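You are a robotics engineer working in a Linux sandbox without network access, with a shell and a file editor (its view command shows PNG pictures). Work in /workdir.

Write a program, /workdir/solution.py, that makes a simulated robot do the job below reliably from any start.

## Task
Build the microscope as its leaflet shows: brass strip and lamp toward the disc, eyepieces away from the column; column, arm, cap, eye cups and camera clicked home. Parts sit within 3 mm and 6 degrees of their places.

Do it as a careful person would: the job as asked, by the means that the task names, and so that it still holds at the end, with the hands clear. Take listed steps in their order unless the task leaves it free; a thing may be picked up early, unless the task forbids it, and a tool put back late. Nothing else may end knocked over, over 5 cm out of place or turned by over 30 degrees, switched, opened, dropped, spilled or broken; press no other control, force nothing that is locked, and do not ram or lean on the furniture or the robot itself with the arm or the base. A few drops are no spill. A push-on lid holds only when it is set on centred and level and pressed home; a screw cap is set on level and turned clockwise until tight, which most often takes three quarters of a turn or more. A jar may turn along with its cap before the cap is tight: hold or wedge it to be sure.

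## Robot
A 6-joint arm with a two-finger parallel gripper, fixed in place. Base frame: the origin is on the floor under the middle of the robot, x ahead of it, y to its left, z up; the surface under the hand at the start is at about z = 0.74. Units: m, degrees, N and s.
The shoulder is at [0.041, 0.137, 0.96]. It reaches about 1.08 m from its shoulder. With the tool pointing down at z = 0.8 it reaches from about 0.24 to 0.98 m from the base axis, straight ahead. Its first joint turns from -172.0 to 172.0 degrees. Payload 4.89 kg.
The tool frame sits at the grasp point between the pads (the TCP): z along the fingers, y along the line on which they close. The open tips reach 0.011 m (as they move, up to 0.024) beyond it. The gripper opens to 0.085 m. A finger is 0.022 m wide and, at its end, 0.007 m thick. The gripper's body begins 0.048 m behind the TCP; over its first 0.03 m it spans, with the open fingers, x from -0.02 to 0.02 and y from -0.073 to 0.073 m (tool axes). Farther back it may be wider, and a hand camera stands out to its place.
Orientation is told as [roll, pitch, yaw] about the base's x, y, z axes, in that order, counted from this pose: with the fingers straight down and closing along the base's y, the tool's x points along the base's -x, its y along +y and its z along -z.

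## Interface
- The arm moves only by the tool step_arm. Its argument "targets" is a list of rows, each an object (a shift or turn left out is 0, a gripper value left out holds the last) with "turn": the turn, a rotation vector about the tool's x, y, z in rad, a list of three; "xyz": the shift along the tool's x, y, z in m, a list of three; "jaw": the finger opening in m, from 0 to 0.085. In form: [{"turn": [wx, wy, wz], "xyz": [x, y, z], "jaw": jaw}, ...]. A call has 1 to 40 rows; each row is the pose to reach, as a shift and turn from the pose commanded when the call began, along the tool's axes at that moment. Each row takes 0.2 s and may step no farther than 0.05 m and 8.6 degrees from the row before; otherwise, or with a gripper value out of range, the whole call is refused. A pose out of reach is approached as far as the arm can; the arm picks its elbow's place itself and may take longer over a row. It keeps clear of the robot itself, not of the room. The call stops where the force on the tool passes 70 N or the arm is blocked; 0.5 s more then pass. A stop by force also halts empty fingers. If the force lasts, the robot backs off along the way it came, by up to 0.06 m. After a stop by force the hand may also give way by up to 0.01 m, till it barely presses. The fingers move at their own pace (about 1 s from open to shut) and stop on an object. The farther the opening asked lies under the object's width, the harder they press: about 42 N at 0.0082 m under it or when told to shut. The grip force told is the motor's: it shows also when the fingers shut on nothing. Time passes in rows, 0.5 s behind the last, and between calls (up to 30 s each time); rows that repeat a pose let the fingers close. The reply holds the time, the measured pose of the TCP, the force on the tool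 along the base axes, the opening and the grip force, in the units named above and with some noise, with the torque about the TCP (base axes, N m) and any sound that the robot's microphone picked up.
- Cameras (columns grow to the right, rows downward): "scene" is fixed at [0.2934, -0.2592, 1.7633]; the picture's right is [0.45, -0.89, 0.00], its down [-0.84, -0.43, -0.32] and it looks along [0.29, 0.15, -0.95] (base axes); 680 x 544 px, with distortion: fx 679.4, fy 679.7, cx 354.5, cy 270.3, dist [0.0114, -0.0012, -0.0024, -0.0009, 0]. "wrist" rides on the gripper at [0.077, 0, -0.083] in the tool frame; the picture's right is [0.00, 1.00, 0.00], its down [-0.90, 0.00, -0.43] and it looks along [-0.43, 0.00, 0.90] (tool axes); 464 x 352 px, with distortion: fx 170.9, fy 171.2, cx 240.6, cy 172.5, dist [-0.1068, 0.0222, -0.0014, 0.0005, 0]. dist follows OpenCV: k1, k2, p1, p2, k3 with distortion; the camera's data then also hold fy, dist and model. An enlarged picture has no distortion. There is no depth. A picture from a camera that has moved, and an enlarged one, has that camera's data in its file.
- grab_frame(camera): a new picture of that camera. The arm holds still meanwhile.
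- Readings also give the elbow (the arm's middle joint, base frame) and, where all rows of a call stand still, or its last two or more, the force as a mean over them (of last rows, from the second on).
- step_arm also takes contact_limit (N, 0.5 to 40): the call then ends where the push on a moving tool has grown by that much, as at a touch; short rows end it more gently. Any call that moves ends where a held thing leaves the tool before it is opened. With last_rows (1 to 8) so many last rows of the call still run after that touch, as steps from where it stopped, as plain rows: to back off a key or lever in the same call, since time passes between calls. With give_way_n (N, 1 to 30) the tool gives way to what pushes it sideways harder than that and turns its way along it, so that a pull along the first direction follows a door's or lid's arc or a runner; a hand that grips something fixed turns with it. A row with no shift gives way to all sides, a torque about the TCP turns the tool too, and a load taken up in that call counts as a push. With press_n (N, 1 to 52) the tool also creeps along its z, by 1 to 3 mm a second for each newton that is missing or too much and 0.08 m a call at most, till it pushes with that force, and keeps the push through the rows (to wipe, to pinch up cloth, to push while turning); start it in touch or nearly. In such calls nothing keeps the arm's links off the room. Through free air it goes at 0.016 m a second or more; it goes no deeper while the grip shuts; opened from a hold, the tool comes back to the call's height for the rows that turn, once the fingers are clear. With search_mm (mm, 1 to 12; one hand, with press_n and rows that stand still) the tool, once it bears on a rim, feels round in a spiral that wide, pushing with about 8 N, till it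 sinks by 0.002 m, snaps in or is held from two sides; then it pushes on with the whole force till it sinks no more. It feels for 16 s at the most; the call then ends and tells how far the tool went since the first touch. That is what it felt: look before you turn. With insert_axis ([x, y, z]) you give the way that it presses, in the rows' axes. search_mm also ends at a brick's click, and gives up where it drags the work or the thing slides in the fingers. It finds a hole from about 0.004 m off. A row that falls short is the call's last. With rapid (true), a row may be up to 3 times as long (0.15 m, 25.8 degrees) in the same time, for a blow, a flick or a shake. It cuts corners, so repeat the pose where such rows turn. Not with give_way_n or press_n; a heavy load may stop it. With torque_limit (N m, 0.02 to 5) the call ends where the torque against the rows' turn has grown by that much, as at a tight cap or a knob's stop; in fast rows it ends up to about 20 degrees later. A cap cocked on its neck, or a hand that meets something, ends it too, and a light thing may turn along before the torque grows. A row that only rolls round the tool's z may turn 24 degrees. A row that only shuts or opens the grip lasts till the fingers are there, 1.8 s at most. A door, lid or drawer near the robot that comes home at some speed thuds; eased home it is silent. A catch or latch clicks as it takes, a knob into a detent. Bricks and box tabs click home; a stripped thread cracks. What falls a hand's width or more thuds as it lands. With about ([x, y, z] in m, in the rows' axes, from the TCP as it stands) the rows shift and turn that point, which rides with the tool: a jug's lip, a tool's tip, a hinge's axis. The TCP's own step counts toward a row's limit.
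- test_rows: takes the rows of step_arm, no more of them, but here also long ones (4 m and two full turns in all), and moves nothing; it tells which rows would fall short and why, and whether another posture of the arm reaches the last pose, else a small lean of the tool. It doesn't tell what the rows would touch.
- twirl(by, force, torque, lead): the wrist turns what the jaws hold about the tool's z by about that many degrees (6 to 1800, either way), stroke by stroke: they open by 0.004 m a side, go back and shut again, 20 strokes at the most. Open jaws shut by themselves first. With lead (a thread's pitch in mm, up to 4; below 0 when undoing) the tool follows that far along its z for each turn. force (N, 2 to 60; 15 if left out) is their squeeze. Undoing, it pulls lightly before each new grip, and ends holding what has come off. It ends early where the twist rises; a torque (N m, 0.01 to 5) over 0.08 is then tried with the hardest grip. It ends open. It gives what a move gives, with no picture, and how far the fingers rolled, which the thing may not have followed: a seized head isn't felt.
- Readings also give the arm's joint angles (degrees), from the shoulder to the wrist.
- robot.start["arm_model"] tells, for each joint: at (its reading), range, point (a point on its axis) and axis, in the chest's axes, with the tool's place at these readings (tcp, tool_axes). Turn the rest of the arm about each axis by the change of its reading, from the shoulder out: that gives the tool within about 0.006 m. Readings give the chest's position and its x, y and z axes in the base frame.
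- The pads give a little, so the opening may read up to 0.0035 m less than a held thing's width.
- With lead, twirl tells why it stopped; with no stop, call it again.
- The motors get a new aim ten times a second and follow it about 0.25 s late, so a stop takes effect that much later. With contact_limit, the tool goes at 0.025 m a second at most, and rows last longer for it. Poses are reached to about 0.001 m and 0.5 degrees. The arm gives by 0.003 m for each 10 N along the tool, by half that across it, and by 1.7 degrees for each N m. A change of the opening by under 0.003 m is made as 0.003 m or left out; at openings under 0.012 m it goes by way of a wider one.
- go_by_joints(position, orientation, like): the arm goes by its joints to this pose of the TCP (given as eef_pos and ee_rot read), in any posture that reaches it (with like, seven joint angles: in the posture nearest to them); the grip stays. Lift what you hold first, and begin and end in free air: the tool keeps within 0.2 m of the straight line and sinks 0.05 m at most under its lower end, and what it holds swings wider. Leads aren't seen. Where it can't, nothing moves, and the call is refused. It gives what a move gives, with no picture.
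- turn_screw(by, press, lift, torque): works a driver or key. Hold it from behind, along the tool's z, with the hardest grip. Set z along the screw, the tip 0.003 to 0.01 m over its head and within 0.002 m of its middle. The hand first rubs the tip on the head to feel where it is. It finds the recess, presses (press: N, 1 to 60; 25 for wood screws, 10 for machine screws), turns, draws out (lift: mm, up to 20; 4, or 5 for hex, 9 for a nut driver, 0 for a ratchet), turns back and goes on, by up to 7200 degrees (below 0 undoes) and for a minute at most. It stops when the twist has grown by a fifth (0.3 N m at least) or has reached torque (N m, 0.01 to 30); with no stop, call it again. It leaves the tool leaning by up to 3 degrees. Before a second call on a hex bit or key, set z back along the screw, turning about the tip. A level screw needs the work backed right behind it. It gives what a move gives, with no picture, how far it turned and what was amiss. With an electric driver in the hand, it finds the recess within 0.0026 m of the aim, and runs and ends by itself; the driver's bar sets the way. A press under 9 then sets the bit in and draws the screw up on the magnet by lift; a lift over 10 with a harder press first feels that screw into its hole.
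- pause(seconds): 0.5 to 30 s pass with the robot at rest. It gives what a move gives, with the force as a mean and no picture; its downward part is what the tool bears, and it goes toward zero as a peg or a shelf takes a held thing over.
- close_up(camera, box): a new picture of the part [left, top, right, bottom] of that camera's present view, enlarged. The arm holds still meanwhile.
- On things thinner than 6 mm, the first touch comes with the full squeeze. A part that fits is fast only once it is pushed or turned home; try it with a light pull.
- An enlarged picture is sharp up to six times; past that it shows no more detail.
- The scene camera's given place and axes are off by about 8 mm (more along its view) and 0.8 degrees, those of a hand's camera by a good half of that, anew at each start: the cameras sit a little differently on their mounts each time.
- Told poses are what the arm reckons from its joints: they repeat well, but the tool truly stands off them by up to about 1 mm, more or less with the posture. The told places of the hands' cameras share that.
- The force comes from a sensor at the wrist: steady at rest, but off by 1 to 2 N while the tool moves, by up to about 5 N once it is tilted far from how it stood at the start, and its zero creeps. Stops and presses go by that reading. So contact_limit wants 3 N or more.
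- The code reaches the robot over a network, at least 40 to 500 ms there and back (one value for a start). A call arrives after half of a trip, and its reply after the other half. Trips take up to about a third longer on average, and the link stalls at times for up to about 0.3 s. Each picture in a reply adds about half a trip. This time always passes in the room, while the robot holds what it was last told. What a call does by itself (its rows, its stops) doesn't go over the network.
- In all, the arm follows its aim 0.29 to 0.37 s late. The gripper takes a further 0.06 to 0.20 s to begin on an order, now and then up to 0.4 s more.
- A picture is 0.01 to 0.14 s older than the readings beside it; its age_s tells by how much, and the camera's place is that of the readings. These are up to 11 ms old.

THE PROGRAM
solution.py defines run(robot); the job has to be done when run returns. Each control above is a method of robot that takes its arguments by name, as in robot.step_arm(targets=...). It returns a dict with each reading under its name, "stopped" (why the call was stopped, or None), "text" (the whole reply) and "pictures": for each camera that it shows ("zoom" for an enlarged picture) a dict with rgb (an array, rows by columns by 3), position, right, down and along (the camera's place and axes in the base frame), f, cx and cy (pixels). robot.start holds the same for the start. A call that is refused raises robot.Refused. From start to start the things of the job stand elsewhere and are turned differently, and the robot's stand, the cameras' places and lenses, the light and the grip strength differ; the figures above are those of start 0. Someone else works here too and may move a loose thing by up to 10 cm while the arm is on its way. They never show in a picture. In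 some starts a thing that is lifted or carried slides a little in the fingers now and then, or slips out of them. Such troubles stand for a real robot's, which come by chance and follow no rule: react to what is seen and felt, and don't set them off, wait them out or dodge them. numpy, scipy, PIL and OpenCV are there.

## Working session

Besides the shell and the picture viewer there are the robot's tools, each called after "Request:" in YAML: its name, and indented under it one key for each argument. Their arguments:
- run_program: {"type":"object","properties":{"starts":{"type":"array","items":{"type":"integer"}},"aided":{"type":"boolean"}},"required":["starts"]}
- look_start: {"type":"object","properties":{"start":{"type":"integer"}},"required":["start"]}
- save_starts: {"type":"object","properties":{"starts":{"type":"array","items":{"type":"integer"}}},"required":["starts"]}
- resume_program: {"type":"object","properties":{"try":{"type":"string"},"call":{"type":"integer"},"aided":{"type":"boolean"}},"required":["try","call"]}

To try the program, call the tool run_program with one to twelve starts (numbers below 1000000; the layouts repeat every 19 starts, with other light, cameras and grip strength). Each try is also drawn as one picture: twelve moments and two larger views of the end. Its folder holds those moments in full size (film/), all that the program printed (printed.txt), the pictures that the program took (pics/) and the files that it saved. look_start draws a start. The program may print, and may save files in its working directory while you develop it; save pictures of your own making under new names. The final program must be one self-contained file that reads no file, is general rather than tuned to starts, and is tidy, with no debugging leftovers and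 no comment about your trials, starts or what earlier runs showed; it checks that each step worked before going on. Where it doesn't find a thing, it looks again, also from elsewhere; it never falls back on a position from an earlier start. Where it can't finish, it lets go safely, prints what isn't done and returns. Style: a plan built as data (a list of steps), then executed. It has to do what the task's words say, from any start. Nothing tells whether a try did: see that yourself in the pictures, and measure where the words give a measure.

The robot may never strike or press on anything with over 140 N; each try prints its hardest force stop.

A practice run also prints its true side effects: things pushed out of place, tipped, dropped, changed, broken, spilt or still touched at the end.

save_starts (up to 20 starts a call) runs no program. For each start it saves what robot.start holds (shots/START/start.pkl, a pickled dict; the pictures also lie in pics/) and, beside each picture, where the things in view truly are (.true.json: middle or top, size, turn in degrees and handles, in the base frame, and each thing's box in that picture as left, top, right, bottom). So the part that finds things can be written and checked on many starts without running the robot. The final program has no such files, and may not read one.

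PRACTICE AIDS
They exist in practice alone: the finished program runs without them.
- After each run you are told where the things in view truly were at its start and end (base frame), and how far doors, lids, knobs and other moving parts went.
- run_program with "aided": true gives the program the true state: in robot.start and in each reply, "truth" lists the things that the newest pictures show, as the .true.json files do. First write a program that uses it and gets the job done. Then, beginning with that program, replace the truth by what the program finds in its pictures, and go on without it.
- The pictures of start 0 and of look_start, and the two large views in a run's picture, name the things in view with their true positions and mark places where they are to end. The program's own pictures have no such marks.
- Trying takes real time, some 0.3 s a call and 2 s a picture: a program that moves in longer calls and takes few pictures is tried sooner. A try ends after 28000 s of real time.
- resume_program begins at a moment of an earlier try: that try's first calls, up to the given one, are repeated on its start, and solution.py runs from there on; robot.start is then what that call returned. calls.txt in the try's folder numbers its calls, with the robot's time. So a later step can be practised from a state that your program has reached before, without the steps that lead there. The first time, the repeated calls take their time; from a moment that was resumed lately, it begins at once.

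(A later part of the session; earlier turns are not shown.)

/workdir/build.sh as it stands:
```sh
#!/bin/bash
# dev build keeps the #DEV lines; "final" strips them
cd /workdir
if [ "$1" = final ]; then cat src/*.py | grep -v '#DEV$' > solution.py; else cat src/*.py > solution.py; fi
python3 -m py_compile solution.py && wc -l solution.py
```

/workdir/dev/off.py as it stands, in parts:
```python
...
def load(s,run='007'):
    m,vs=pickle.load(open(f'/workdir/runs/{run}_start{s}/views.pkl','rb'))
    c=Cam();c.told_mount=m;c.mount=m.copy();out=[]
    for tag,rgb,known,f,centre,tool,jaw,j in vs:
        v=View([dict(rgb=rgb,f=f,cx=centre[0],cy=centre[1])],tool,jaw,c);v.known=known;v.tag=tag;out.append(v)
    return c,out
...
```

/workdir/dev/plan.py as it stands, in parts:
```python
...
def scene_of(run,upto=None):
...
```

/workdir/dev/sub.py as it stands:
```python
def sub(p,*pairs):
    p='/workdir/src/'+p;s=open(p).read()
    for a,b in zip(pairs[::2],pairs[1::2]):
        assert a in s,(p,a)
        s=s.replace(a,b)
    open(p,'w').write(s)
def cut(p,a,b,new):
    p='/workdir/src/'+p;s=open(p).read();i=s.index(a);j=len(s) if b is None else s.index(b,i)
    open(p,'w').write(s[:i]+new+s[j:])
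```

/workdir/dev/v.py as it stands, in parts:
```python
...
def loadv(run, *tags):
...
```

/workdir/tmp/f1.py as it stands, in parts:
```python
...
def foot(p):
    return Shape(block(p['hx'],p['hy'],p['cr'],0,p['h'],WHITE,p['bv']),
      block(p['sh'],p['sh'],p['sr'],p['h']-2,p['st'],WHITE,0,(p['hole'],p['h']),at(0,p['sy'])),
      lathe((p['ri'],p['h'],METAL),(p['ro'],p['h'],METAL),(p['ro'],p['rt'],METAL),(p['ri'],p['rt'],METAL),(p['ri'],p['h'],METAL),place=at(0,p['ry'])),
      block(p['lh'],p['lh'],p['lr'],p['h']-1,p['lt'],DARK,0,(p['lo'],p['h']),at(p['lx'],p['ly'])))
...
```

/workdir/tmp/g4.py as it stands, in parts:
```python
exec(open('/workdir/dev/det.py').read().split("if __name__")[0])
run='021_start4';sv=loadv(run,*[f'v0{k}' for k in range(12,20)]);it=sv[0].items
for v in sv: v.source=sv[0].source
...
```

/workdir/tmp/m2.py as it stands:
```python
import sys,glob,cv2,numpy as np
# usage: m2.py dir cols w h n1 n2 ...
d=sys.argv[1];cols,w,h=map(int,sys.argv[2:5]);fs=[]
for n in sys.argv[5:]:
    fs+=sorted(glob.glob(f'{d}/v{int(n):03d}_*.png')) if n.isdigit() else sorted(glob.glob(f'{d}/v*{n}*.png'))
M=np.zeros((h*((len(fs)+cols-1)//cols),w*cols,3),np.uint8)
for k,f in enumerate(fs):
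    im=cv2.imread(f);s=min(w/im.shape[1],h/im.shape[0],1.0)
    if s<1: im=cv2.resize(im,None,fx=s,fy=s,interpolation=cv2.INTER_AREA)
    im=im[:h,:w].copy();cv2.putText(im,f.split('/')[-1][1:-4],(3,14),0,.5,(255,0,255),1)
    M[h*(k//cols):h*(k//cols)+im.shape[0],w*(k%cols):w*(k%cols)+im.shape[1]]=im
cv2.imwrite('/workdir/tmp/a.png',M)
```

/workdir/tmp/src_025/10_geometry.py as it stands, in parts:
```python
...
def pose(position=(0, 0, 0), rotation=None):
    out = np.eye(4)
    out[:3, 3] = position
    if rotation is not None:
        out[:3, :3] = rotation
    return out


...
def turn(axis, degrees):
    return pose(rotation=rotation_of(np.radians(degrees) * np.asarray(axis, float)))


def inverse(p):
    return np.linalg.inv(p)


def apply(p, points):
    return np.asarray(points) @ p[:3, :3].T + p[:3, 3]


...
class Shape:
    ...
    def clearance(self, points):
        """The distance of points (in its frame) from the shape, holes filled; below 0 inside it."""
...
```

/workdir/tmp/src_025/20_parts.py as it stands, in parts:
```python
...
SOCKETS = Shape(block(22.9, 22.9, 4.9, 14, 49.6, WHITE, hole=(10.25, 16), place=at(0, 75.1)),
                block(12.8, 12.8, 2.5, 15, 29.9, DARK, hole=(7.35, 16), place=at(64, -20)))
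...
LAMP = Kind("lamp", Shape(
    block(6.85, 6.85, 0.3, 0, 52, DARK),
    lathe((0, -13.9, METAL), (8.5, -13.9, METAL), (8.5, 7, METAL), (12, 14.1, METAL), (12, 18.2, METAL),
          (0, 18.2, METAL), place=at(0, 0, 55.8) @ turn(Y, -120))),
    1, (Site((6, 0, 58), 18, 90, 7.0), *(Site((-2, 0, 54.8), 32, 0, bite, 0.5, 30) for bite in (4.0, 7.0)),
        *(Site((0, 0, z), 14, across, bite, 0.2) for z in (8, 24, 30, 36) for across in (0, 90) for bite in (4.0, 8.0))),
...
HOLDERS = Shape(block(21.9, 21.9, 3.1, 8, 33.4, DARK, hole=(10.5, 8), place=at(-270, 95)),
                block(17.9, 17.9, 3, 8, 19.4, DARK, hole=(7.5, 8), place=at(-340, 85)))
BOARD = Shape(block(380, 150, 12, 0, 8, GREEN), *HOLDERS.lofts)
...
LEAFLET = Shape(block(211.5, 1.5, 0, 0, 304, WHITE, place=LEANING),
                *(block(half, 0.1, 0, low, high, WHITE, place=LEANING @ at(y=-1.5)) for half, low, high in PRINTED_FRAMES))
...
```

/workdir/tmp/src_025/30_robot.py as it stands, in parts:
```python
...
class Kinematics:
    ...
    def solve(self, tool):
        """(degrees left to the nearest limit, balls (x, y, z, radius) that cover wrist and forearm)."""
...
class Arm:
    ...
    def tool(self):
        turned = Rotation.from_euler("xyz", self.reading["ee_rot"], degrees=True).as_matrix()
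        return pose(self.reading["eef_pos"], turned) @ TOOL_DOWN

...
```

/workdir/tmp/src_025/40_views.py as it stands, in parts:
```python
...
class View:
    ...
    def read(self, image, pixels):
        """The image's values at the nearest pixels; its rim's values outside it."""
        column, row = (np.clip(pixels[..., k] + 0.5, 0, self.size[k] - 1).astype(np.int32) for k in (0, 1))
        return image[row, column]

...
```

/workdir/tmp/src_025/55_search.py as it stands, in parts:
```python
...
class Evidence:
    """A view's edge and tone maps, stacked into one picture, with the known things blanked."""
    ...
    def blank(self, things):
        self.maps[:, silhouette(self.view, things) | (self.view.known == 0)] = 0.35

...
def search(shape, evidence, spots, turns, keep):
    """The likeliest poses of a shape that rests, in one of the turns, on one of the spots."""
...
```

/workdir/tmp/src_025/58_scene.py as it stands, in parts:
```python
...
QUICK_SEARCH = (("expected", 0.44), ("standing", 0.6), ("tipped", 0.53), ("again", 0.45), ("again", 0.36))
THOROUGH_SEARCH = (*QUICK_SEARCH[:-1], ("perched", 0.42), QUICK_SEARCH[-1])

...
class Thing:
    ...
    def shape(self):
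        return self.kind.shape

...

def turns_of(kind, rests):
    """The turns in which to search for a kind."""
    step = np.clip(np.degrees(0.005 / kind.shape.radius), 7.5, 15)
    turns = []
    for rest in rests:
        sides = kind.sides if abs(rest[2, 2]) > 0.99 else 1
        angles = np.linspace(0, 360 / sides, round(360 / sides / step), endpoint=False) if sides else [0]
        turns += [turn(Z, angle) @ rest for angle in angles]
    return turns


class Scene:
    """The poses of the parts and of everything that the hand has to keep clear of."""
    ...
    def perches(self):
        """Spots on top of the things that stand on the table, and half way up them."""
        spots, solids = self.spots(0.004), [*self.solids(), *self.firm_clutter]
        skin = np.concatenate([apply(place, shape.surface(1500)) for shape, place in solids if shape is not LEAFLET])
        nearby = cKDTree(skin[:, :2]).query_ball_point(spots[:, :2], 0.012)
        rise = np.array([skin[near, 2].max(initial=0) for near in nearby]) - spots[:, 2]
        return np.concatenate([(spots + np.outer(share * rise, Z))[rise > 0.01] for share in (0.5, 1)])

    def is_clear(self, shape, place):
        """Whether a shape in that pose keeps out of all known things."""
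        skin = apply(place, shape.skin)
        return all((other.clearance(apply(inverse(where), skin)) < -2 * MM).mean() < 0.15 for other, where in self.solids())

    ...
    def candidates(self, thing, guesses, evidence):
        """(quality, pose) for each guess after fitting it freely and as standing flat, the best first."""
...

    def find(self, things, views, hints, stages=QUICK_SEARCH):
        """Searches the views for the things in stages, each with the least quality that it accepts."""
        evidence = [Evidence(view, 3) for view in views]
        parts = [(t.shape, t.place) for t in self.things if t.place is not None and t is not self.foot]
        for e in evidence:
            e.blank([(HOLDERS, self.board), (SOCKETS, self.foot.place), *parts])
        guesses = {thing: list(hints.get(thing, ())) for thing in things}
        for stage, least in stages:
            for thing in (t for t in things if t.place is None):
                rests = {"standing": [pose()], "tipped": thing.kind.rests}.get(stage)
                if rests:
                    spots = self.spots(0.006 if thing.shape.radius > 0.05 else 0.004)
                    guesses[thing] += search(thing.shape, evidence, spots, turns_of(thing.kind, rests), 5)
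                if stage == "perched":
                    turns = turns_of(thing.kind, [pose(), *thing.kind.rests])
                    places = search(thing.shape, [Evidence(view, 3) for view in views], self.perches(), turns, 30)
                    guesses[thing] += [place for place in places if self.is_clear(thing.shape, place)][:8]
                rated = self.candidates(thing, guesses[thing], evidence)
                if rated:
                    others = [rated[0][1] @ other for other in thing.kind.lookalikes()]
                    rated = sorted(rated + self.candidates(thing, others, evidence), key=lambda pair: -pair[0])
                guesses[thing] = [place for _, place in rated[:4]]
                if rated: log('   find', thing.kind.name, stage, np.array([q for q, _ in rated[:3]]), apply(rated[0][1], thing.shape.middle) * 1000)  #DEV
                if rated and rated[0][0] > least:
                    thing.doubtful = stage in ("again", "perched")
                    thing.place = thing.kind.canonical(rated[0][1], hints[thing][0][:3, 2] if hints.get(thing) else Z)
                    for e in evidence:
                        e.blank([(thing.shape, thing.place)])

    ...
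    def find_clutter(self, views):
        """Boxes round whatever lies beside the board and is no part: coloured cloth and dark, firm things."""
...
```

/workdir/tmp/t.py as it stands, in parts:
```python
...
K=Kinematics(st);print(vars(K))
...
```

```bash
cd /workdir && cat > tmp/g5.py <<'EOF'
exec(open('/workdir/dev/det.py').read().split("if __name__")[0])
def case(run,first):
    sv=loadv(run,*[f'v{k:03d}' for k in range(first,first+8)]);it=sv[0].items
    for v in sv: v.source=sv[0].source
    sc=Scene();d=dict(it);sc.board=d['BOARD'];sc.leaflet=[(LEAFLET,d['LEAFLET'])]
    for n,T in it:
        for t in sc.things:
            if n and t.place is None and t.kind is globals()[n]: t.place=T;break
    sc.find_clutter(sv)
    return sc,sv
sc,sv=case('025_start17',28)
lamp=[t for t in sc.things if t.kind is LAMP][0]
print([t.kind.name for t in sc.things if t.place is None])
def ups(kind,step=25):
    out=[]
    for polar in np.arange(step/2,180,step):
        n=1 if kind.sides==0 else max(1,round(360*np.sin(np.radians(polar))/step/kind.sides))
        out+=[turn(X,polar)@turn(Z,a) for a in np.arange(n)*360/max(kind.sides,1)/n]
    return out
t0=time.time()
rests=ups(LAMP);turns=[turn(Z,a)@r for r in rests for a in range(0,360,20)]
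print(len(rests),len(turns))
spots=sc.spots(0.005)
solids=[s for s in sc.solids() if s[0] is not BOARD and s[0] is not LEAFLET]+[(HOLDERS,sc.board)]
near=np.min([sh.clearance(apply(inverse(p),spots+0.02*Z)) for sh,p in solids],axis=0)<LAMP.shape.radius*.8
print(len(spots),near.sum())
ev=[Evidence(v,3) for v in sv]
evb=[Evidence(v,3) for v in sv]
parts=[(t.shape,t.place) for t in sc.things if t.place is not None and t is not sc.foot]
for e in evb: e.blank([(HOLDERS, sc.board), (SOCKETS, sc.foot.place), *parts])
for name,E in (('plain',ev),('blank',evb)):
    t0=time.time()
    pl=search(LAMP.shape,E,spots[near],turns,30)
    print(name,time.time()-t0)
    ok=[p for p in pl if sc.is_clear(LAMP.shape,p)]
    print([(i,(apply(p,LAMP.shape.middle)*1000).round().tolist()) for i,p in enumerate(pl) if sc.is_clear(LAMP.shape,p)])
    r=sc.candidates(lamp,ok[:10],evb)
    print([(round(q,2),(apply(p,LAMP.shape.middle)*1000).round().tolist()) for q,p in r],time.time()-t0)
EOF
./build.sh; python3 tmp/g5.py
```

```text
2272 solution.py
['lamp']
66 1188
21708 6804
plain 84.75825333595276
[(0, [526.0, 101.0, 781.0]), (5, [526.0, 101.0, 780.0]), (8, [611.0, 296.0, 783.0]), (11, [506.0, -414.0, 762.0]), (15, [631.0, -359.0, 784.0]), (17, [721.0, -214.0, 766.0]), (22, [606.0, 321.0, 766.0]), (26, [526.0, -99.0, 799.0]), (29, [656.0, -329.0, 775.0])]
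[(np.float64(0.61), [526.0, 103.0, 777.0]), (np.float64(0.24), [527.0, 102.0, 773.0]), (np.float64(0.19), [720.0, -216.0, 768.0]), (np.float64(0.17), [527.0, -99.0, 796.0]), (np.float64(0.17), [611.0, 295.0, 779.0]), (np.float64(0.15), [505.0, -416.0, 758.0]), (np.float64(0.14), [607.0, 324.0, 760.0]), (np.float64(0.1), [656.0, -329.0, 778.0]), (0.0, [634.0, -361.0, 774.0])] 85.68341827392578
blank 73.0797872543335
[(0, [526.0, 101.0, 781.0]), (1, [501.0, -419.0, 758.0]), (2, [531.0, 96.0, 766.0]), (3, [491.0, -439.0, 758.0]), (4, [501.0, -419.0, 758.0]), (5, [716.0, -239.0, 775.0]), (6, [721.0, -214.0, 766.0]), (7, [476.0, -419.0, 758.0]), (8, [526.0, 101.0, 780.0]), (9, [676.0, 21.0, 761.0]), (10, [486.0, -444.0, 759.0]), (11, [671.0, -94.0, 765.0]), (12, [666.0, -264.0, 783.0]), (13, [536.0, 121.0, 774.0]), (14, [666.0, -64.0, 783.0]), (15, [491.0, -399.0, 783.0]), (16, [651.0, -9.0, 781.0]), (17, [646.0, -54.0, 791.0]), (18, [671.0, -4.0, 766.0]), (19, [501.0, -419.0, 753.0]), (20, [461.0, -49.0, 799.0]), (21, [461.0, -24.0, 799.0]), (22, [681.0, -184.0, 784.0]), (23, [671.0, -29.0, 766.0]), (24, [701.0, -199.0, 776.0]), (26, [666.0, -334.0, 783.0]), (27, [436.0, -409.0, 775.0]), (28, [521.0, -159.0, 770.0]), (29, [571.0, -124.0, 765.0])]
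[(np.float64(0.61), [526.0, 103.0, 777.0]), (np.float64(0.27), [528.0, 98.0, 771.0]), (np.float64(0.24), [527.0, 102.0, 773.0]), (np.float64(0.23), [716.0, -238.0, 774.0]), (np.float64(0.19), [720.0, -216.0, 768.0]), (np.float64(0.18), [493.0, -439.0, 755.0]), (np.float64(0.14), [501.0, -417.0, 757.0]), (np.float64(0.12), [478.0, -416.0, 752.0]), (np.float64(0.07), [502.0, -419.0, 751.0]), (np.float64(-0.01), [675.0, 22.0, 754.0])] 74.28967571258545
```

```bash
cd /workdir && cat > tmp/e1.py <<'EOF'
exec(open('/workdir/dev/sub.py').read())
sub('58_scene.py',
'''THOROUGH_SEARCH = (*QUICK_SEARCH[:-1], ("perched", 0.42), QUICK_SEARCH[-1])''',
'''THOROUGH_SEARCH = (*QUICK_SEARCH[:-1], ("perched", 0.42), ("leaning", 0.42), QUICK_SEARCH[-1])''',
'''def turns_of(kind, rests):
    """The turns in which to search for a kind."""
    step = np.clip(np.degrees(0.005 / kind.shape.radius), 7.5, 15)
    turns = []
''','''def tilts_of(kind, step=25):
    """Turns that bring each side of a kind to the bottom, some degrees apart."""
    tilts = []
    for tilt in np.arange(step / 2, 90 if kind.alike else 180, step):
        count = int(np.ceil(360 * np.sin(np.radians(tilt)) / step / kind.sides)) if kind.sides else 1
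        tilts += [turn(X, tilt) @ turn(Z, 360 * k / count / max(kind.sides, 1)) for k in range(count)]
    return tilts


def turns_of(kind, rests, step=None):
    """The turns in which to search for a kind that lies in one of some ways."""
    step = step or np.clip(np.degrees(0.005 / kind.shape.radius), 7.5, 15)
    turns = []
''',
'''    def is_clear(self, shape, place):''',
'''    def nooks(self, reach):
        """Spots on the floor within reach of the things that stand on the table."""
        spots, solids = self.spots(0.005), [(HOLDERS, self.board), *self.solids()[1:], *self.firm_clutter]
        gaps = [shape.clearance(apply(inverse(place), spots + 0.012 * Z)) for shape, place in solids]
        return spots[np.min(gaps, axis=0) < reach]

    def is_clear(self, shape, place):''',
'''    def find(self, things, views, hints, stages=QUICK_SEARCH):''',
'''    def guesses(self, kind, stage, evidence):
        """The rough poses that a stage of the search comes up with."""
        shape = kind.shape
        if stage in ("standing", "tipped"):
            turns = turns_of(kind, [pose()] if stage == "standing" else kind.rests)
            return search(shape, evidence, self.spots(0.006 if shape.radius > 0.05 else 0.004), turns, 5)
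        if stage == "perched":
            spots, turns = self.perches(), turns_of(kind, [pose(), *kind.rests])
        elif stage == "leaning":
            spots, turns = self.nooks(0.8 * shape.radius), turns_of(kind, tilts_of(kind), 20)
        else:
            return []
        places = search(shape, [Evidence(e.view, 3) for e in evidence], spots, turns, 30)
        return [place for place in places if self.is_clear(shape, place)][:8]

    def find(self, things, views, hints, stages=QUICK_SEARCH):''',
'''                rests = {"standing": [pose()], "tipped": thing.kind.rests}.get(stage)
                if rests:
                    spots = self.spots(0.006 if thing.shape.radius > 0.05 else 0.004)
                    guesses[thing] += search(thing.shape, evidence, spots, turns_of(thing.kind, rests), 5)
                if stage == "perched":
                    turns = turns_of(thing.kind, [pose(), *thing.kind.rests])
                    places = search(thing.shape, [Evidence(view, 3) for view in views], self.perches(), turns, 30)
                    guesses[thing] += [place for place in places if self.is_clear(thing.shape, place)][:8]
                rated = self.candidates(thing, guesses[thing], evidence)
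''','''                rated = self.candidates(thing, guesses[thing] + self.guesses(thing.kind, stage, evidence), evidence)
''',
'''thing.doubtful = stage in ("again", "perched")''','''thing.doubtful = stage not in ("expected", "standing", "tipped")''')
EOF
python3 tmp/e1.py && ./build.sh && cat > tmp/g6.py <<'EOF'
exec(open('/workdir/tmp/g5.py').read().split("sc,sv=case")[0])
log=print
for run,first in (('025_start17',28),('021_start4',12)):
    sc,sv=case(run,first)
    miss=[t for t in sc.things if t.place is None]
    t0=time.time()
    sc.find(miss,sv,{},THOROUGH_SEARCH)
    print(time.time()-t0,[(t.kind.name,t.place is not None and t.middle) for t in miss])
EOF
python3 tmp/g6.py
```

```text
2294 solution.py
   find lamp standing [0.25 0.24 0.23] [ 475.11 -505.7   775.03]
   find lamp tipped [0.26 0.24 0.24] [758.14   0.41 759.15]
   find lamp again [0.25 0.24 0.24] [756.76   1.03 759.49]
   find lamp perched [0.28 0.24 0.24] [756.78   1.23 758.33]
   find lamp leaning [0.61 0.35 0.34] [525.89 103.08 777.44]
224.3349907398224 [('lamp', array([0.53, 0.1 , 0.78]))]
   find stage disc standing [0.14 0.11 0.1 ] [ 628.51 -468.63  745.51]
   find stage disc tipped [0.18 0.15 0.13] [ 560.29 -445.15  768.95]
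   find stage disc again [0.18 0.15 0.13] [ 560.23 -445.12  769.09]
   find stage disc perched [0.61 0.18 0.15] [560.44 148.51 778.86]
24.18359375 [('stage disc', array([0.56, 0.15, 0.78]))]
```

```bash
cd /workdir && grep -n -B12 -A14 "is not in the fingers as it should be" runs/025_start6/log.txt | grep -v "find " | cut -c1-230; echo ------; grep -n -B14 -A8 "does not suit its seat" runs/025_start3/log.txt | grep -v "find " | cut -c1-230
```

```text
260-[ 591.1]   plan 4.73 direct True started False grasp [-31.   -10.86  80.13] [-0.   -0.5  -0.87] 0.029 pick [ 0.37  0.65 -0.67] put [-0.5   0.   -0.87 -0.87  0.01  0.5 ]
261-[ 627.9]   travel top 1.08 miss [-1.58 0.96 0.17][0.21 0.1 0.02]
262-[ 627.9]     refit near 0.82 [ 0.03 -0.12 -0.23][0.3 0.63 0.15] far 0.82 [ 0.04 -0.1 -0.24][0.28 0.63 0.14]
263-[ 632.7]     refit near 0.79 [ 0.03 -0.04 -0.01][-0.01 -0.05 -0.09] far 0.79 [ 0.03 -0.04 -0.01][-0.01 -0.04 -0.09]
264-[ 635.0]   shut width 28.8 of 29.0 force 28.8 [-0.7 -1.6 -2.1] miss [ 0.1 -0.11 0.03][ 0.24 -0.17 -0.21]
265-[ 637.8]     refit near 0.82 [-0.1 -0.48 0.11][-0.06 -0.25 0.14] far 0.82 [-0.11 -0.49 0.13][-0.06 -0.26 0.14]
266-[ 643.9]   travel top 1.016 miss [-0.71 0.25 0.8 ][-0.  -0.65 0.02]
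267-[ 643.9]     refit near 0.19 [-0.17 0.05 0.05][ 0.09 -0.25 -0.06] far 0.25 [0.31 0.25 2.75][ 0.68 -5.81 -0.4 ]
268-[ 643.9]     SLID 0.28 [-2.96 1.96 6.14][-1.21 -7.81 -2.55]
269:[ 643.9] MISHAP the binocular head is not in the fingers as it should be
270-[ 648.1]   travel top 1.017 miss [-0.61 -0.  0.01][0.09 0.32 0.09]
271-[ 661.3]   travel top 1.08 miss [-0.29 -0.01 -0.1 ][-0.3 0.1 -0.3]
272-[ 664.7]   travel top 1.08 miss [ 1.11 -0.61 -0.6 ][0.2 0. 0.1]
273-[ 668.6]   travel top 1.08 miss [-0.58 0.79 0.3 ][-0.1 0. -0.1]
274-[ 672.6]   travel top 1.08 miss [ 0.43 -0.21 -1.1 ][0.2 0. 0. ]
275-[ 672.6]     refit near 0.68 [-0.02 -0.02 0.08][ 0.  -0.  0.02] far 0.69 [-0.02 -0.01 0.08][ 0.  -0.  0.02]
------
394-[ 917.1]     refit near 0.75 [ 0.02 -0.23 0.26][-0.13 -0.16 0.15] far 0.75 [-0.26 -0.17 0.67][-1.16 0.24 -0.23]
395-[ 917.1]     refit near 0.84 [-0.96 -1.4  0.1 ][ 0.07 -0.09 -0.14] far 0.84 [-1.01 -1.43 0.09][ 0.16 -0.15 -0.56]
396-[ 920.4]     refit near 0.76 [ 0.55 -0.12 -0.48][-0.34 0.56 0.62] far 0.74 [ 1.71 0.16 -1.75][-1.02 0.72 -0.36]
397-[ 920.4]     refit near 0.71 [-0.86 -0.99 0.16][ 0.38 -0.07 -0.37] far 0.73 [-0.87 -0.82 0.08][ 0.7 -0.15 -2.49]
398-[ 923.0]   over: left 11.5 of 4 [-0.11 -0.59 11.53][-0.03 -0.07 0.08] F [ 0.51  0.72 -0.53] w 31.6
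399-[ 925.4]   caught: left 2.3 of 4 [0.07 1.27 2.37][ 0.07 -0.07 0.08] F [ 0.62  1.13 -0.42] w 31.6
400-[ 926.8]   bottom: left 2.3 of 4 [0.27 1.09 2.25][-0.03 -0.07 0.08] F [ 0.51  0.76 -0.67] w 31.6
401-[ 929.2]   press: left -0.9 of 4 [ 0.39 0.8 -1.05][-0.53 0.06 0.25] F [ 4.4   3.67 20.86] w 31.2
402-[ 930.8]   press: left -1.3 of 4 [ 0.6  0.94 -1.59][-0.94 0.29 0.29] F [ 2.96  3.32 26.61] w 31.2
403-[ 934.0]   checked: left -1.0 of 4 [-0.01 0.8 -1.05][-0.13 -0.08 0.18] F [2.4  1.82 3.22] w 31.2
404-[ 936.2] MISHAP the eye cup did not go home
405-[ 937.8]   travel top 1.024 miss [ 0.13 0.61 -0.01][-0.1 -0.07 0.03]
406-[ 937.8]     refit near 0.39 [-0.29 0.31 -0.38][0.  2.17 0.04] far 0.72 [-1.49 0.24 0.48][-0.06 9.2 -0.95]
407-[ 937.8]     refit near 0.72 [ 0.27 1.  -1.03][-0.04 0.67 -0.26] far 0.72 [ 0.3  1.22 -1.08][0.03 0.89 1.21]
408:[ 937.8] MISHAP the grasp on the eye cup does not suit its seat
409-[ 943.3]       >> the forearm leant on something, up to 52 N / hardest press of base, trunk or arm so far: 52 N [ 0.7 -0.5  0.1]
410-[ 943.3]   travel top 1.044 miss [ 4.33 -0.87 4.28][-0.17 -0.71 0.05]
411-[ 944.5]       >> the forearm leant on something, up to 81 N / hardest press of base, trunk or arm so far: 80 N / stops so far: 1 / stopped in row 2: the arm was blocked (forearm on something outside); the commanded pose is no
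412-[ 946.2]       >> the forearm leant on something, up to 79 N / hardest press of base, trunk or arm so far: 80 N / stops so far: 2 / stopped in row 5: the arm was blocked (forearm on something outside); the commanded pose is no
413-[ 948.0]       >> the forearm leant on something, up to 21 N / hardest press of base, trunk or arm so far: 80 N / stops so far: 2 [ 0.5 -0.5  0.1]
414-[ 950.0]       >> the forearm leant on something, up to 21 N / hardest press of base, trunk or arm so far: 80 N / stops so far: 2 [ 0.6 -0.5 -0.4]
415-[ 958.2]       >> hardest press of base, trunk or arm so far: 80 N / stops so far: 2 [ 0.2 -0.1  0.5]
416-[ 958.2]   travel top 1.08 miss [ 0.83 0.  -2.5 ][ 0.2 0.3 -0.1]
```

```bash
cd /workdir && sed -n 405,420p runs/025_start3/log.txt | cut -c1-400; grep -l "leant" runs/*/log.txt; grep -n "^ *[0-9]* .*94[0-9]\.[0-9]" runs/025_start3/calls.txt | cut -c1-250 | head -20; ls runs/025_start3/film; head -5 runs/025_start3/calls.txt
```

```text
[ 937.8]   travel top 1.024 miss [ 0.13 0.61 -0.01][-0.1 -0.07 0.03]
[ 937.8]     refit near 0.39 [-0.29 0.31 -0.38][0.  2.17 0.04] far 0.72 [-1.49 0.24 0.48][-0.06 9.2 -0.95]
[ 937.8]     refit near 0.72 [ 0.27 1.  -1.03][-0.04 0.67 -0.26] far 0.72 [ 0.3  1.22 -1.08][0.03 0.89 1.21]
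[ 937.8] MISHAP the grasp on the eye cup does not suit its seat
[ 943.3]       >> the forearm leant on something, up to 52 N / hardest press of base, trunk or arm so far: 52 N [ 0.7 -0.5  0.1]
[ 943.3]   travel top 1.044 miss [ 4.33 -0.87 4.28][-0.17 -0.71 0.05]
[ 944.5]       >> the forearm leant on something, up to 81 N / hardest press of base, trunk or arm so far: 80 N / stops so far: 1 / stopped in row 2: the arm was blocked (forearm on something outside); the commanded pose is now the measured one [ 0.5 -0.9 -0.8]
[ 946.2]       >> the forearm leant on something, up to 79 N / hardest press of base, trunk or arm so far: 80 N / stops so far: 2 / stopped in row 5: the arm was blocked (forearm on something outside); the commanded pose is now the measured one [ 0.6 -0.5  0.1]
[ 948.0]       >> the forearm leant on something, up to 21 N / hardest press of base, trunk or arm so far: 80 N / stops so far: 2 [ 0.5 -0.5  0.1]
[ 950.0]       >> the forearm leant on something, up to 21 N / hardest press of base, trunk or arm so far: 80 N / stops so far: 2 [ 0.6 -0.5 -0.4]
[ 958.2]       >> hardest press of base, trunk or arm so far: 80 N / stops so far: 2 [ 0.2 -0.1  0.5]
[ 958.2]   travel top 1.08 miss [ 0.83 0.  -2.5 ][ 0.2 0.3 -0.1]
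[ 962.0]       >> hardest press of base, trunk or arm so far: 80 N / stops so far: 2 [0.  0.8 0.1]
[ 962.0]   travel top 1.08 miss [-0.57 -0.6  0.9 ][-0.1 -0.1 -0.1]
[ 965.6]       >> hardest press of base, trunk or arm so far: 80 N / stops so far: 2 [0.4 0.5 0.2]
[ 965.6]   travel top 1.081 miss [1.23 0.2 0.6 ][0. 0.1 0. ]
runs/023_start47/log.txt
runs/025_start3/log.txt
496:496 943.3 s step_arm
497:497 944.5 s step_arm
498:498 946.2 s step_arm
499:499 948.0 s step_arm
00_0s.png
01_50s.png
02_109s.png
03_159s.png
04_214s.png
05_324s.png
06_405s.png
07_564s.png
08_721s.png
09_997s.png
10_1174s.png
11_1341s.png
1 2.0 s step_arm
2 5.0 s step_arm
3 5.1 s close_up
4 9.1 s step_arm
5 9.2 s close_up
```

```bash
cd /workdir && grep -n -B8 -A6 "leant" runs/023_start47/log.txt | cut -c1-330 | head -60; ls runs/025_start3/*.png | tail -75 | head -30
```

```text
55-[ 142.0]   checked: left -0.4 of 3 [-0.04 0.35 -0.39][-0.44 -0.08 0.17] F [0.12 0.16 0.9 ] w 57.1
56-[ 146.5]     refit near 0.89 [-0.15 -0.65 0.46][-0.07 -0.08 0.25] far 0.90 [-0.16 -0.68 0.53][-0.13 -0.06 0.7 ]
57-[ 146.5]     refit near 0.90 [-0.16 -0.68 0.54][-0.18 -0.13 0.33] far 0.90 [-0.17 -0.68 0.54][-0.21 -0.11 1.09]
58-[ 146.5]   misfit [0.89 0.66 0.46 0.1  0.  ] in foot frame [-0.14 -0.65 0.46][-0.07 -0.08 0.25]
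59-[ 146.5] STEP lamp 103
60-[ 146.5]   plan 9.63 direct False started False grasp [-2.   19.02 54.8 ] [ 0. -1. -0.] 0.032 pick [-0.01 -0.12 -0.99] put [ 0.12 -0.01 -0.99  0.4  -0.91  0.06]
61-[ 155.7]   travel top 0.978 miss [ 0.82 -0.71 0.6 ][ 0.14 0.1 -0.12]
62-[ 155.7]     refit near 0.62 [ 0.7 -0.76 -0.46][-5.44 -8.45 1.5 ] far 0.70 [ 2.29 -1.15 -5.39][-1.12 -8.82 1.78]
63:[ 160.8]       >> the forearm leant on something, up to 37 N / hardest press of base, trunk or arm so far: 37 N [-0.4 -0.8  0.2]
64-[ 160.8]     refit near 0.69 [-0.54 0.57 -0.6 ][ 5.23 7.06 -0.74] far 0.68 [-0.51 0.53 -0.63][ 4.58 6.17 -0.66]
65:[ 163.1]       >> the forearm leant on something, up to 38 N / hardest press of base, trunk or arm so far: 38 N [ 0.1 -0.3  6.3]
66-[ 163.1]   shut width 32.3 of 32.0 force 41.6 [ 0.1 -0.3  6.3] miss [1.98 0.95 6.57][ 0.22 -0.38 -0.05]
67:[ 166.0]       >> the forearm leant on something, up to 22 N / hardest press of base, trunk or arm so far: 38 N [ 0.3 -1.  -0.6]
68-[ 166.0]     refit near 0.80 [ 0.08 -1.44 0.15][-0.75 -0.57 0.73] far 0.80 [ 0.06 -1.45 0.21][-0.85 -0.64 0.69]
69-[ 173.4]       >> hardest press of base, trunk or arm so far: 38 N [-0.5 -0.2 -0.2]
70-[ 173.4]   travel top 1.003 miss [0.31 0.09 0.24][ 0.04 -0.2 -0.04]
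71-[ 176.0]       >> hardest press of base, trunk or arm so far: 38 N [-0.4 -0.1 -0.4]
72-[ 178.5]       >> hardest press of base, trunk or arm so far: 38 N [-0.6  0.   0.9]
73-[ 180.3]       >> hardest press of base, trunk or arm so far: 38 N [-0.3 -0.2  0. ]
runs/025_start3/v140_sight_eye_cup.png
runs/025_start3/v141_sight_eye_cup.png
runs/025_start3/v142_grip_eye_cup.png
runs/025_start3/v143_survey.png
runs/025_start3/v144_survey.png
runs/025_start3/v145_survey.png
runs/025_start3/v146_survey.png
runs/025_start3/v147_sight_eye_cup.png
runs/025_start3/v148_sight_eye_cup.png
runs/025_start3/v149_grip_eye_cup.png
runs/025_start3/v150_grip_eye_cup.png
runs/025_start3/v151_seat_right_eye_cup.png
runs/025_start3/v152_grip_eye_cup.png
runs/025_start3/v153_seat_right_eye_cup.png
runs/025_start3/v154_grip_eye_cup.png
runs/025_start3/v155_seat_right_eye_cup.png
runs/025_start3/v156_survey.png
runs/025_start3/v157_survey.png
runs/025_start3/v158_survey.png
runs/025_start3/v159_survey.png
runs/025_start3/v160_sight_eye_cup.png
runs/025_start3/v161_sight_eye_cup.png
runs/025_start3/v162_grip_eye_cup.png
runs/025_start3/v163_grip_eye_cup.png
runs/025_start3/v164_seat_right_eye_cup.png
runs/025_start3/v165_grip_eye_cup.png
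runs/025_start3/v166_seat_right_eye_cup.png
runs/025_start3/v167_grip_eye_cup.png
runs/025_start3/v168_seat_right_eye_cup.png
runs/025_start3/v169_grip_eye_cup.png
```

View /workdir/runs/025_start3/film/09_997s.png

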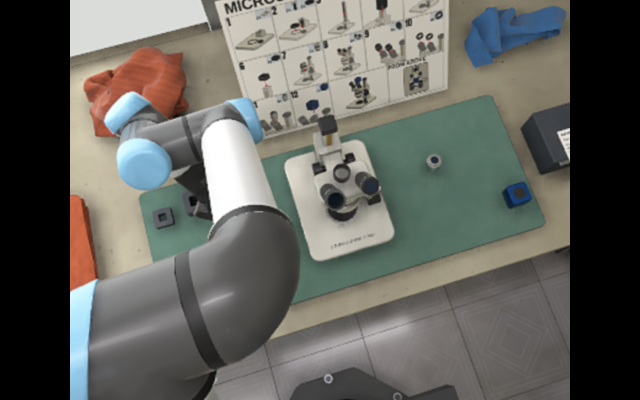

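```bash
cd /workdir && cat dev/plan.py; ls runs/023_start47/*.png | head -30; python3 - <<'EOF'
import pickle,numpy as np
import glob
s=pickle.load(open(glob.glob('/workdir/shots/0/start.pkl')[0],'rb'))
np.set_printoptions(precision=4,suppress=True)
m=s['arm_model']
for k in m: print(k,np.array(m[k]))
EOF
```

```text
"""offline planning helpers"""
exec(open('/workdir/dev/v.py').read())
exec(open(os.environ.get('SRC','/workdir/src')+'/70_job.py').read())
def scene_of(run,upto=None):
    s=int(run.split('start')[1]);sv=loadv(run,'survey');it=[v for v in sv if int(v.tag[1:4])<14][-1].items;sc=Scene();d=dict(it)
    sc.board=d['BOARD'];sc.leaflet=[(LEAFLET,d['LEAFLET'])] if 'LEAFLET' in d else []
    for n,T in it:
        for t in sc.things:
            if n and t.place is None and t.kind is globals()[n]: t.place=T;break
    sv=sv[:4]
    for v in sv: v.source=sv[0].source
    lv=loadv(run,'v004')[0];lv.source=sv[0].source;keep=[(t,t.place) for t in sc.things[1:]];sc.leaflet=[]
    for t,_ in keep: t.place=None
    sc.find_leaflet(lv,sv)
    for t,p in keep: t.place=p
    sc.find_clutter(sv)
    if run=='015_start13':
        l=[t for t in sc.things if t.kind is LAMP][0];l.place=None;sc.find([l],sv,{});sc.find_clutter(sv)
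    job=Job.__new__(Job);job.scene=sc;job.built={'foot':sc.foot};job.held=None;job.failed_picks=[];job.clicks_before=0
    job.arm=Cam();job.arm.kinematics=Kinematics(pickle.load(open(f'/workdir/shots/{s%19}/start.pkl','rb')))
    for st in PLAN:
        if st.name==upto: break
        if isinstance(st,Step) and upto: t=job.loose(st)[0];t.place=job.seat(st);job.note_built(st,t)
    return job
runs/023_start47/film.png
runs/023_start47/v001_calib.png
runs/023_start47/v002_calib.png
runs/023_start47/v003_calib.png
runs/023_start47/v004_leaflet.png
runs/023_start47/v005_survey.png
runs/023_start47/v006_survey.png
runs/023_start47/v007_survey.png
runs/023_start47/v008_survey.png
runs/023_start47/v009_survey.png
runs/023_start47/v010_survey.png
runs/023_start47/v011_survey.png
runs/023_start47/v012_survey.png
runs/023_start47/v013_sight_stage_disc.png
runs/023_start47/v014_sight_stage_disc.png
runs/023_start47/v015_grip_stage_disc.png
runs/023_start47/v016_grip_stage_disc.png
runs/023_start47/v017_seat_stage_disc.png
runs/023_start47/v018_grip_stage_disc.png
runs/023_start47/v019_seat_stage_disc.png
runs/023_start47/v020_grip_stage_disc.png
runs/023_start47/v021_done_stage_disc.png
runs/023_start47/v022_sight_lamp.png
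runs/023_start47/v023_sight_lamp.png
runs/023_start47/v024_grip_lamp.png
runs/023_start47/v025_sight_lamp.png
runs/023_start47/v026_sight_lamp.png
runs/023_start47/v027_grip_lamp.png
runs/023_start47/v028_grip_lamp.png
runs/023_start47/v029_seat_lamp.png
at [  8.04   0.99   0.   103.49 104.48  89.99   8.05]
range [[-170.  170.]
 [ -95.  112.]
 [   0.    0.]
 [   2.  164.]
 [ -66.  273.]
 [-170.  170.]
 [-175.  175.]]
point [[0.06   0.     0.    ]
 [0.0407 0.1366 0.    ]
 [0.0407 0.1366 0.    ]
 [0.0663 0.008  0.4249]
 [0.4421 0.061  0.3269]
 [0.4243 0.1868 0.3269]
 [0.5233 0.2008 0.2269]]
axis [[ 0.      0.      1.    ]
 [-0.1398  0.9902  0.    ]
 [ 0.      0.      0.    ]
 [-0.1398  0.9902  0.    ]
 [ 0.1398 -0.9902  0.    ]
 [-0.9902 -0.1398 -0.0001]
 [ 0.0001  0.0002 -1.    ]]
slides [False False False False False False False]
tcp [0.5234 0.2008 0.0849]
tool_axes [[-1.      0.0001 -0.0001]
 [ 0.0001  1.      0.0002]
 [ 0.0001  0.0002 -1.    ]]
```

```bash
cd /workdir && cat > tmp/g7.py <<'EOF'
exec(open('/workdir/dev/plan.py').read())
job=scene_of('023_start47');sc=job.scene;K=job.arm.kinematics
for v in loadv('023_start47','v022','v023','v024'):
    room,balls=K.solve(v.tool)
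    print(v.tag,v.tool[:3,3],v.tool[:3,2],v.tool[:3,0],room)
    for b in balls:
        cl=[(round((s.clearance(apply(inverse(p),b[None,:3]))[0]-b[3])*1000,1),next((k for k,x in globals().items() if x is s or getattr(x,'shape',None) is s),'clutter')) for s,p in sc.solids()+sc.clutter]
        print('   ',(b*1000).round(),sorted(cl)[:2])
print(sc.leaflet)
EOF
python3 tmp/g7.py; python3 tmp/m2.py runs/023_start47 2 800 600 4 8 22 23; ls runs/023_start47/film
```

```text
[   0.0]    leaflet [0.62 0.44 0.29 0.33 0.28] [ 740.07 -211.44  739.79] -86.2
v022_sight_lamp [0.72 0.26 0.83] [-0.01 -0.11 -0.99] [-0.91 -0.4   0.06] 65.72715732226962
    [ 726.  291. 1071.   60.] [(np.float64(122.5), 'COLUMN'), (np.float64(196.3), 'clutter')]
    [ 755.  298. 1069.   50.] [(np.float64(150.2), 'COLUMN'), (np.float64(200.7), 'clutter')]
    [ 628.  269. 1074.   60.] [(np.float64(93.2), 'COLUMN'), (np.float64(224.7), 'clutter')]
    [ 579.  257. 1076.   50.] [(np.float64(105.9), 'COLUMN'), (np.float64(240.4), 'SLEEVE')]
    [ 658.  138. 1074.   60.] [(np.float64(84.7), 'COLUMN'), (np.float64(192.0), 'LEAFLET')]
    [ 643.  203. 1074.   50.] [(np.float64(87.4), 'COLUMN'), (np.float64(238.4), 'clutter')]
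    [ 593.  123. 1115.   55.] [(np.float64(134.5), 'COLUMN'), (np.float64(259.0), 'LEAFLET')]
    [ 528.  108. 1156.   55.] [(np.float64(194.1), 'COLUMN'), (np.float64(311.6), 'SLEEVE')]
    [ 463.   93. 1197.   55.] [(np.float64(262.0), 'COLUMN'), (np.float64(357.2), 'SLEEVE')]
    [ 398.   78. 1238.   55.] [(np.float64(333.9), 'COLUMN'), (np.float64(411.1), 'SLEEVE')]
v023_sight_lamp [0.72 0.26 0.78] [ 0.15 -0.2  -0.97] [-0.9  -0.43 -0.05] 58.278633441197705
    [ 686.  308. 1010.   60.] [(np.float64(78.0), 'COLUMN'), (np.float64(149.4), 'clutter')]
    [ 714.  316. 1013.   50.] [(np.float64(107.0), 'COLUMN'), (np.float64(153.3), 'clutter')]
    [ 590.  282. 1000.   60.] [(np.float64(48.3), 'COLUMN'), (np.float64(153.6), 'clutter')]
    [541. 269. 996.  50.] [(np.float64(70.7), 'COLUMN'), (np.float64(163.4), 'SLEEVE')]
    [ 625.  153. 1000.   60.] [(np.float64(9.2), 'COLUMN'), (np.float64(154.3), 'ARM')]
    [ 607.  218. 1000.   50.] [(np.float64(17.3), 'COLUMN'), (np.float64(167.2), 'SLEEVE')]
    [ 569.  138. 1053.   55.] [(np.float64(79.6), 'COLUMN'), (np.float64(207.2), 'SLEEVE')]
    [ 513.  123. 1106.   55.] [(np.float64(154.1), 'COLUMN'), (np.float64(259.9), 'SLEEVE')]
    [ 457.  108. 1159.   55.] [(np.float64(230.6), 'COLUMN'), (np.float64(318.1), 'SLEEVE')]
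    [ 401.   93. 1212.   55.] [(np.float64(308.0), 'COLUMN'), (np.float64(382.5), 'SLEEVE')]
v024_grip_lamp [0.72 0.26 0.81] [ 0.14 -0.21 -0.97] [-0.9  -0.43 -0.04] 58.32837488909865
    [ 686.  308. 1044.   60.] [(np.float64(98.5), 'COLUMN'), (np.float64(180.6), 'clutter')]
    [ 715.  316. 1046.   50.] [(np.float64(125.6), 'COLUMN'), (np.float64(185.2), 'clutter')]
    [ 590.  282. 1035.   60.] [(np.float64(71.8), 'COLUMN'), (np.float64(184.1), 'clutter')]
    [ 542.  269. 1031.   50.] [(np.float64(91.4), 'COLUMN'), (np.float64(196.9), 'clutter')]
    [ 625.  153. 1035.   60.] [(np.float64(42.4), 'COLUMN'), (np.float64(188.8), 'ARM')]
    [ 607.  218. 1035.   50.] [(np.float64(51.0), 'COLUMN'), (np.float64(200.7), 'SLEEVE')]
    [ 566.  137. 1084.   55.] [(np.float64(108.6), 'COLUMN'), (np.float64(237.8), 'SLEEVE')]
    [ 507.  121. 1133.   55.] [(np.float64(180.2), 'COLUMN'), (np.float64(287.2), 'SLEEVE')]
    [ 448.  105. 1183.   55.] [(np.float64(255.1), 'COLUMN'), (np.float64(342.7), 'SLEEVE')]
    [ 388.   89. 1232.   55.] [(np.float64(331.4), 'COLUMN'), (np.float64(404.8), 'SLEEVE')]
[(<__main__.Shape object at 0x7f9e25e89610>, array([[ 0.07,  1.  ,  0.  ,  0.74],
       [-1.  ,  0.07, -0.01, -0.21],
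       [-0.01, -0.  ,  1.  ,  0.74],
       [ 0.  ,  0.  ,  0.  ,  1.  ]]))]
00_0s.png
01_33s.png
02_88s.png
03_131s.png
04_166s.png
05_209s.png
06_278s.png
07_351s.png
08_437s.png
09_546s.png
10_679s.png
11_817s.png
```

View /workdir/tmp/a.png

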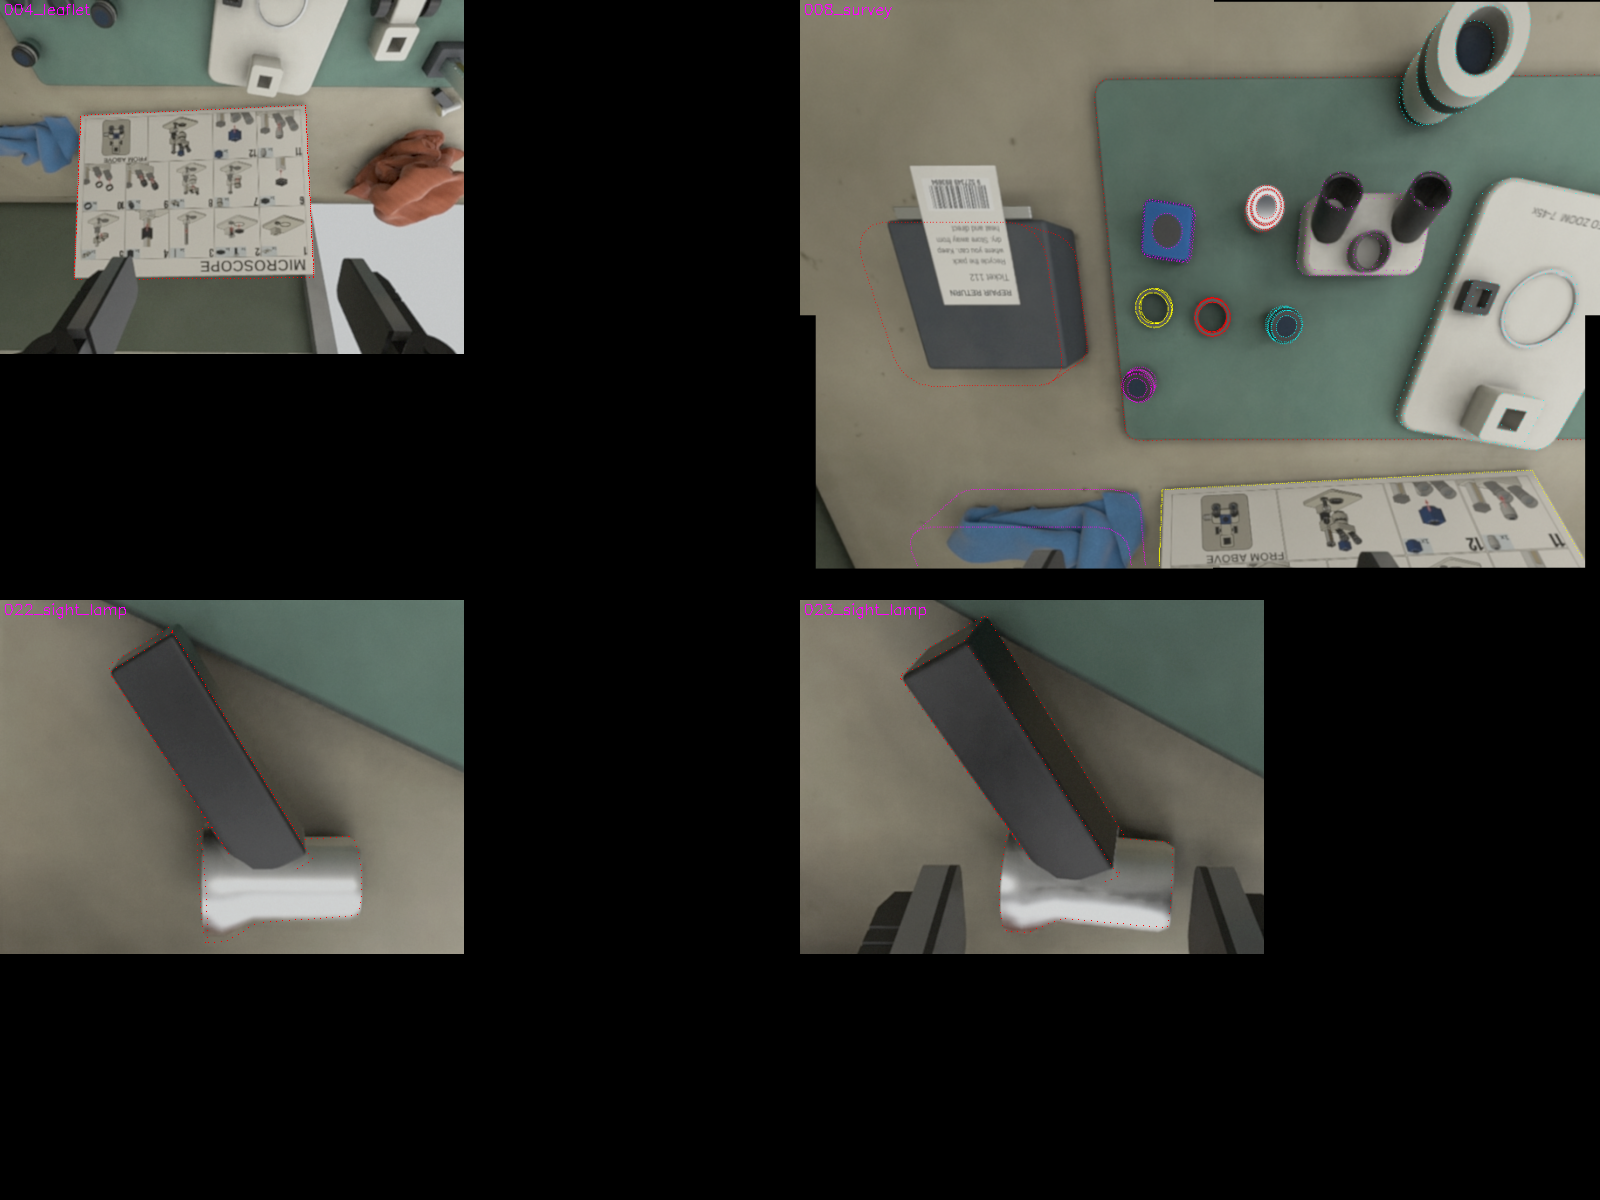

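```bash
cd /workdir && cat > solution.py <<'EOF'
import numpy as np, cv2
def run(robot):
    s=robot.start
    for k in ('eef_pos','ee_rot','joint angles','elbow'): print(k,s.get(k))
    print(s['text'][-500:])
    p=robot.grab_frame(camera='scene')['pictures']['scene']
    cv2.imwrite('contact.png',p['rgb'][...,::-1])
EOF
```

```text
(no output)
```

Request:
resume_program:
  try: "025_start3"
  call: 497
  aided: true

```text
start 3: the program ran to its end; ended at 945 s after 1 calls; force stops 0; side effects: scope cap is still touched; scope cup0 is still touched; picture: runs/026_start3/film.png
truly, at the start (base frame, m): microscope foot middle [0.556, -0.13, 0.773], turned -90.0 degrees; black stage disc middle [0.478, 0.219, 0.753], turned 50.0 degrees; spot lamp middle [0.663, 0.241, 0.783], turned -114.0 degrees; black spacer sleeve middle [0.373, 0.165, 0.767], turned -142.0 degrees; zoom body middle [0.412, -0.285, 0.783], turned 84.0 degrees; binocular head middle [0.492, -0.295, 0.788], turned -90.0 degrees; eyepiece middle [0.467, -0.392, 0.769], turned 119.0 degrees; eyepiece middle [0.59, -0.484, 0.769], turned -169.0 degrees; silver camera adapter middle [0.568, -0.331, 0.768], turned 174.0 degrees; square column middle [0.631, 0.14, 0.843], turned -90.0 degrees; focus arm middle [0.544, 0.04, 0.769], turned -90.0 degrees; column cap middle [0.456, 0.13, 0.756], turned -90.0 degrees; grey eye cup middle [0.65, -0.325, 0.755], turned 39.0 degrees; grey eye cup middle [0.546, -0.401, 0.755], turned 69.0 degrees; blue camera middle [0.456, -0.465, 0.768], turned -90.0 degrees; green work board middle [0.536, -0.13, 0.757], turned -90.0 degrees
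truly, at the end (base frame, m): microscope foot middle [0.556, -0.13, 0.773], turned -90.0 degrees; spot lamp middle [0.536, -0.191, 0.799], turned -91.0 degrees; binocular head middle [0.532, -0.13, 0.921], turned -87.0 degrees; eyepiece middle [0.512, -0.162, 0.955], turned -150.0 degrees; silver camera adapter middle [0.568, -0.331, 0.768], turned 174.0 degrees; focus arm middle [0.578, -0.13, 0.864], turned -90.0 degrees; grey eye cup middle [0.509, 0.072, 0.809], turned 92.0 degrees; blue camera middle [0.456, -0.465, 0.768], turned -90.0 degrees; green work board middle [0.536, -0.13, 0.757], turned -90.0 degrees; orange t-shirt middle [0.871, 0.194, 0.793], its own corners (two of the hem, then the upper outer ends) [[0.963, 0.166, 0.742], [0.917, 0.184, 0.741], [0.961, 0.258, 0.755], [0.949, 0.239, 0.745]], the middle of its top edge [0.848, 0.195, 0.834], 11% lying open; microscope leaflet middle [0.822, -0.217, 0.873], turned -91.0 degrees; folded orange t-shirt middle [0.559, 0.486, 0.769], turned -89.0 degrees; folded orange t-shirt middle [0.576, 0.491, 0.749], turned -91.0 degrees
eef_pos [0.5238, 0.0669, 0.8183]
ee_rot [-16.9, -59.2, -177.8]
joint angles [-11.3, 43.8, 0.0, 84.4, 67.7, 84.8, 173.1]
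elbow [0.3502, -0.0509, 1.2671]
312
finger_force: 33.3
joint angles: [-11.3, 43.8, 0.0, 84.4, 67.7, 84.8, 173.1]
elbow: [0.3502, -0.0509, 1.2671]
joints allow a turn about the tool's z of: [0.0, -340.0]
the forearm leant on something, up to 81 N
chest position: [0.0, 0.0002, 0.9601]
chest axes: [[1.0, 0.0, -0.0001], [0.0, 1.0, 0.0], [0.0001, 0.0, 1.0]]
hardest press of base, trunk or arm so far: 80 N
stops so far: 1
stopped in row 2: the arm was blocked (forearm on something outside); the commanded pose is now the measured one
```

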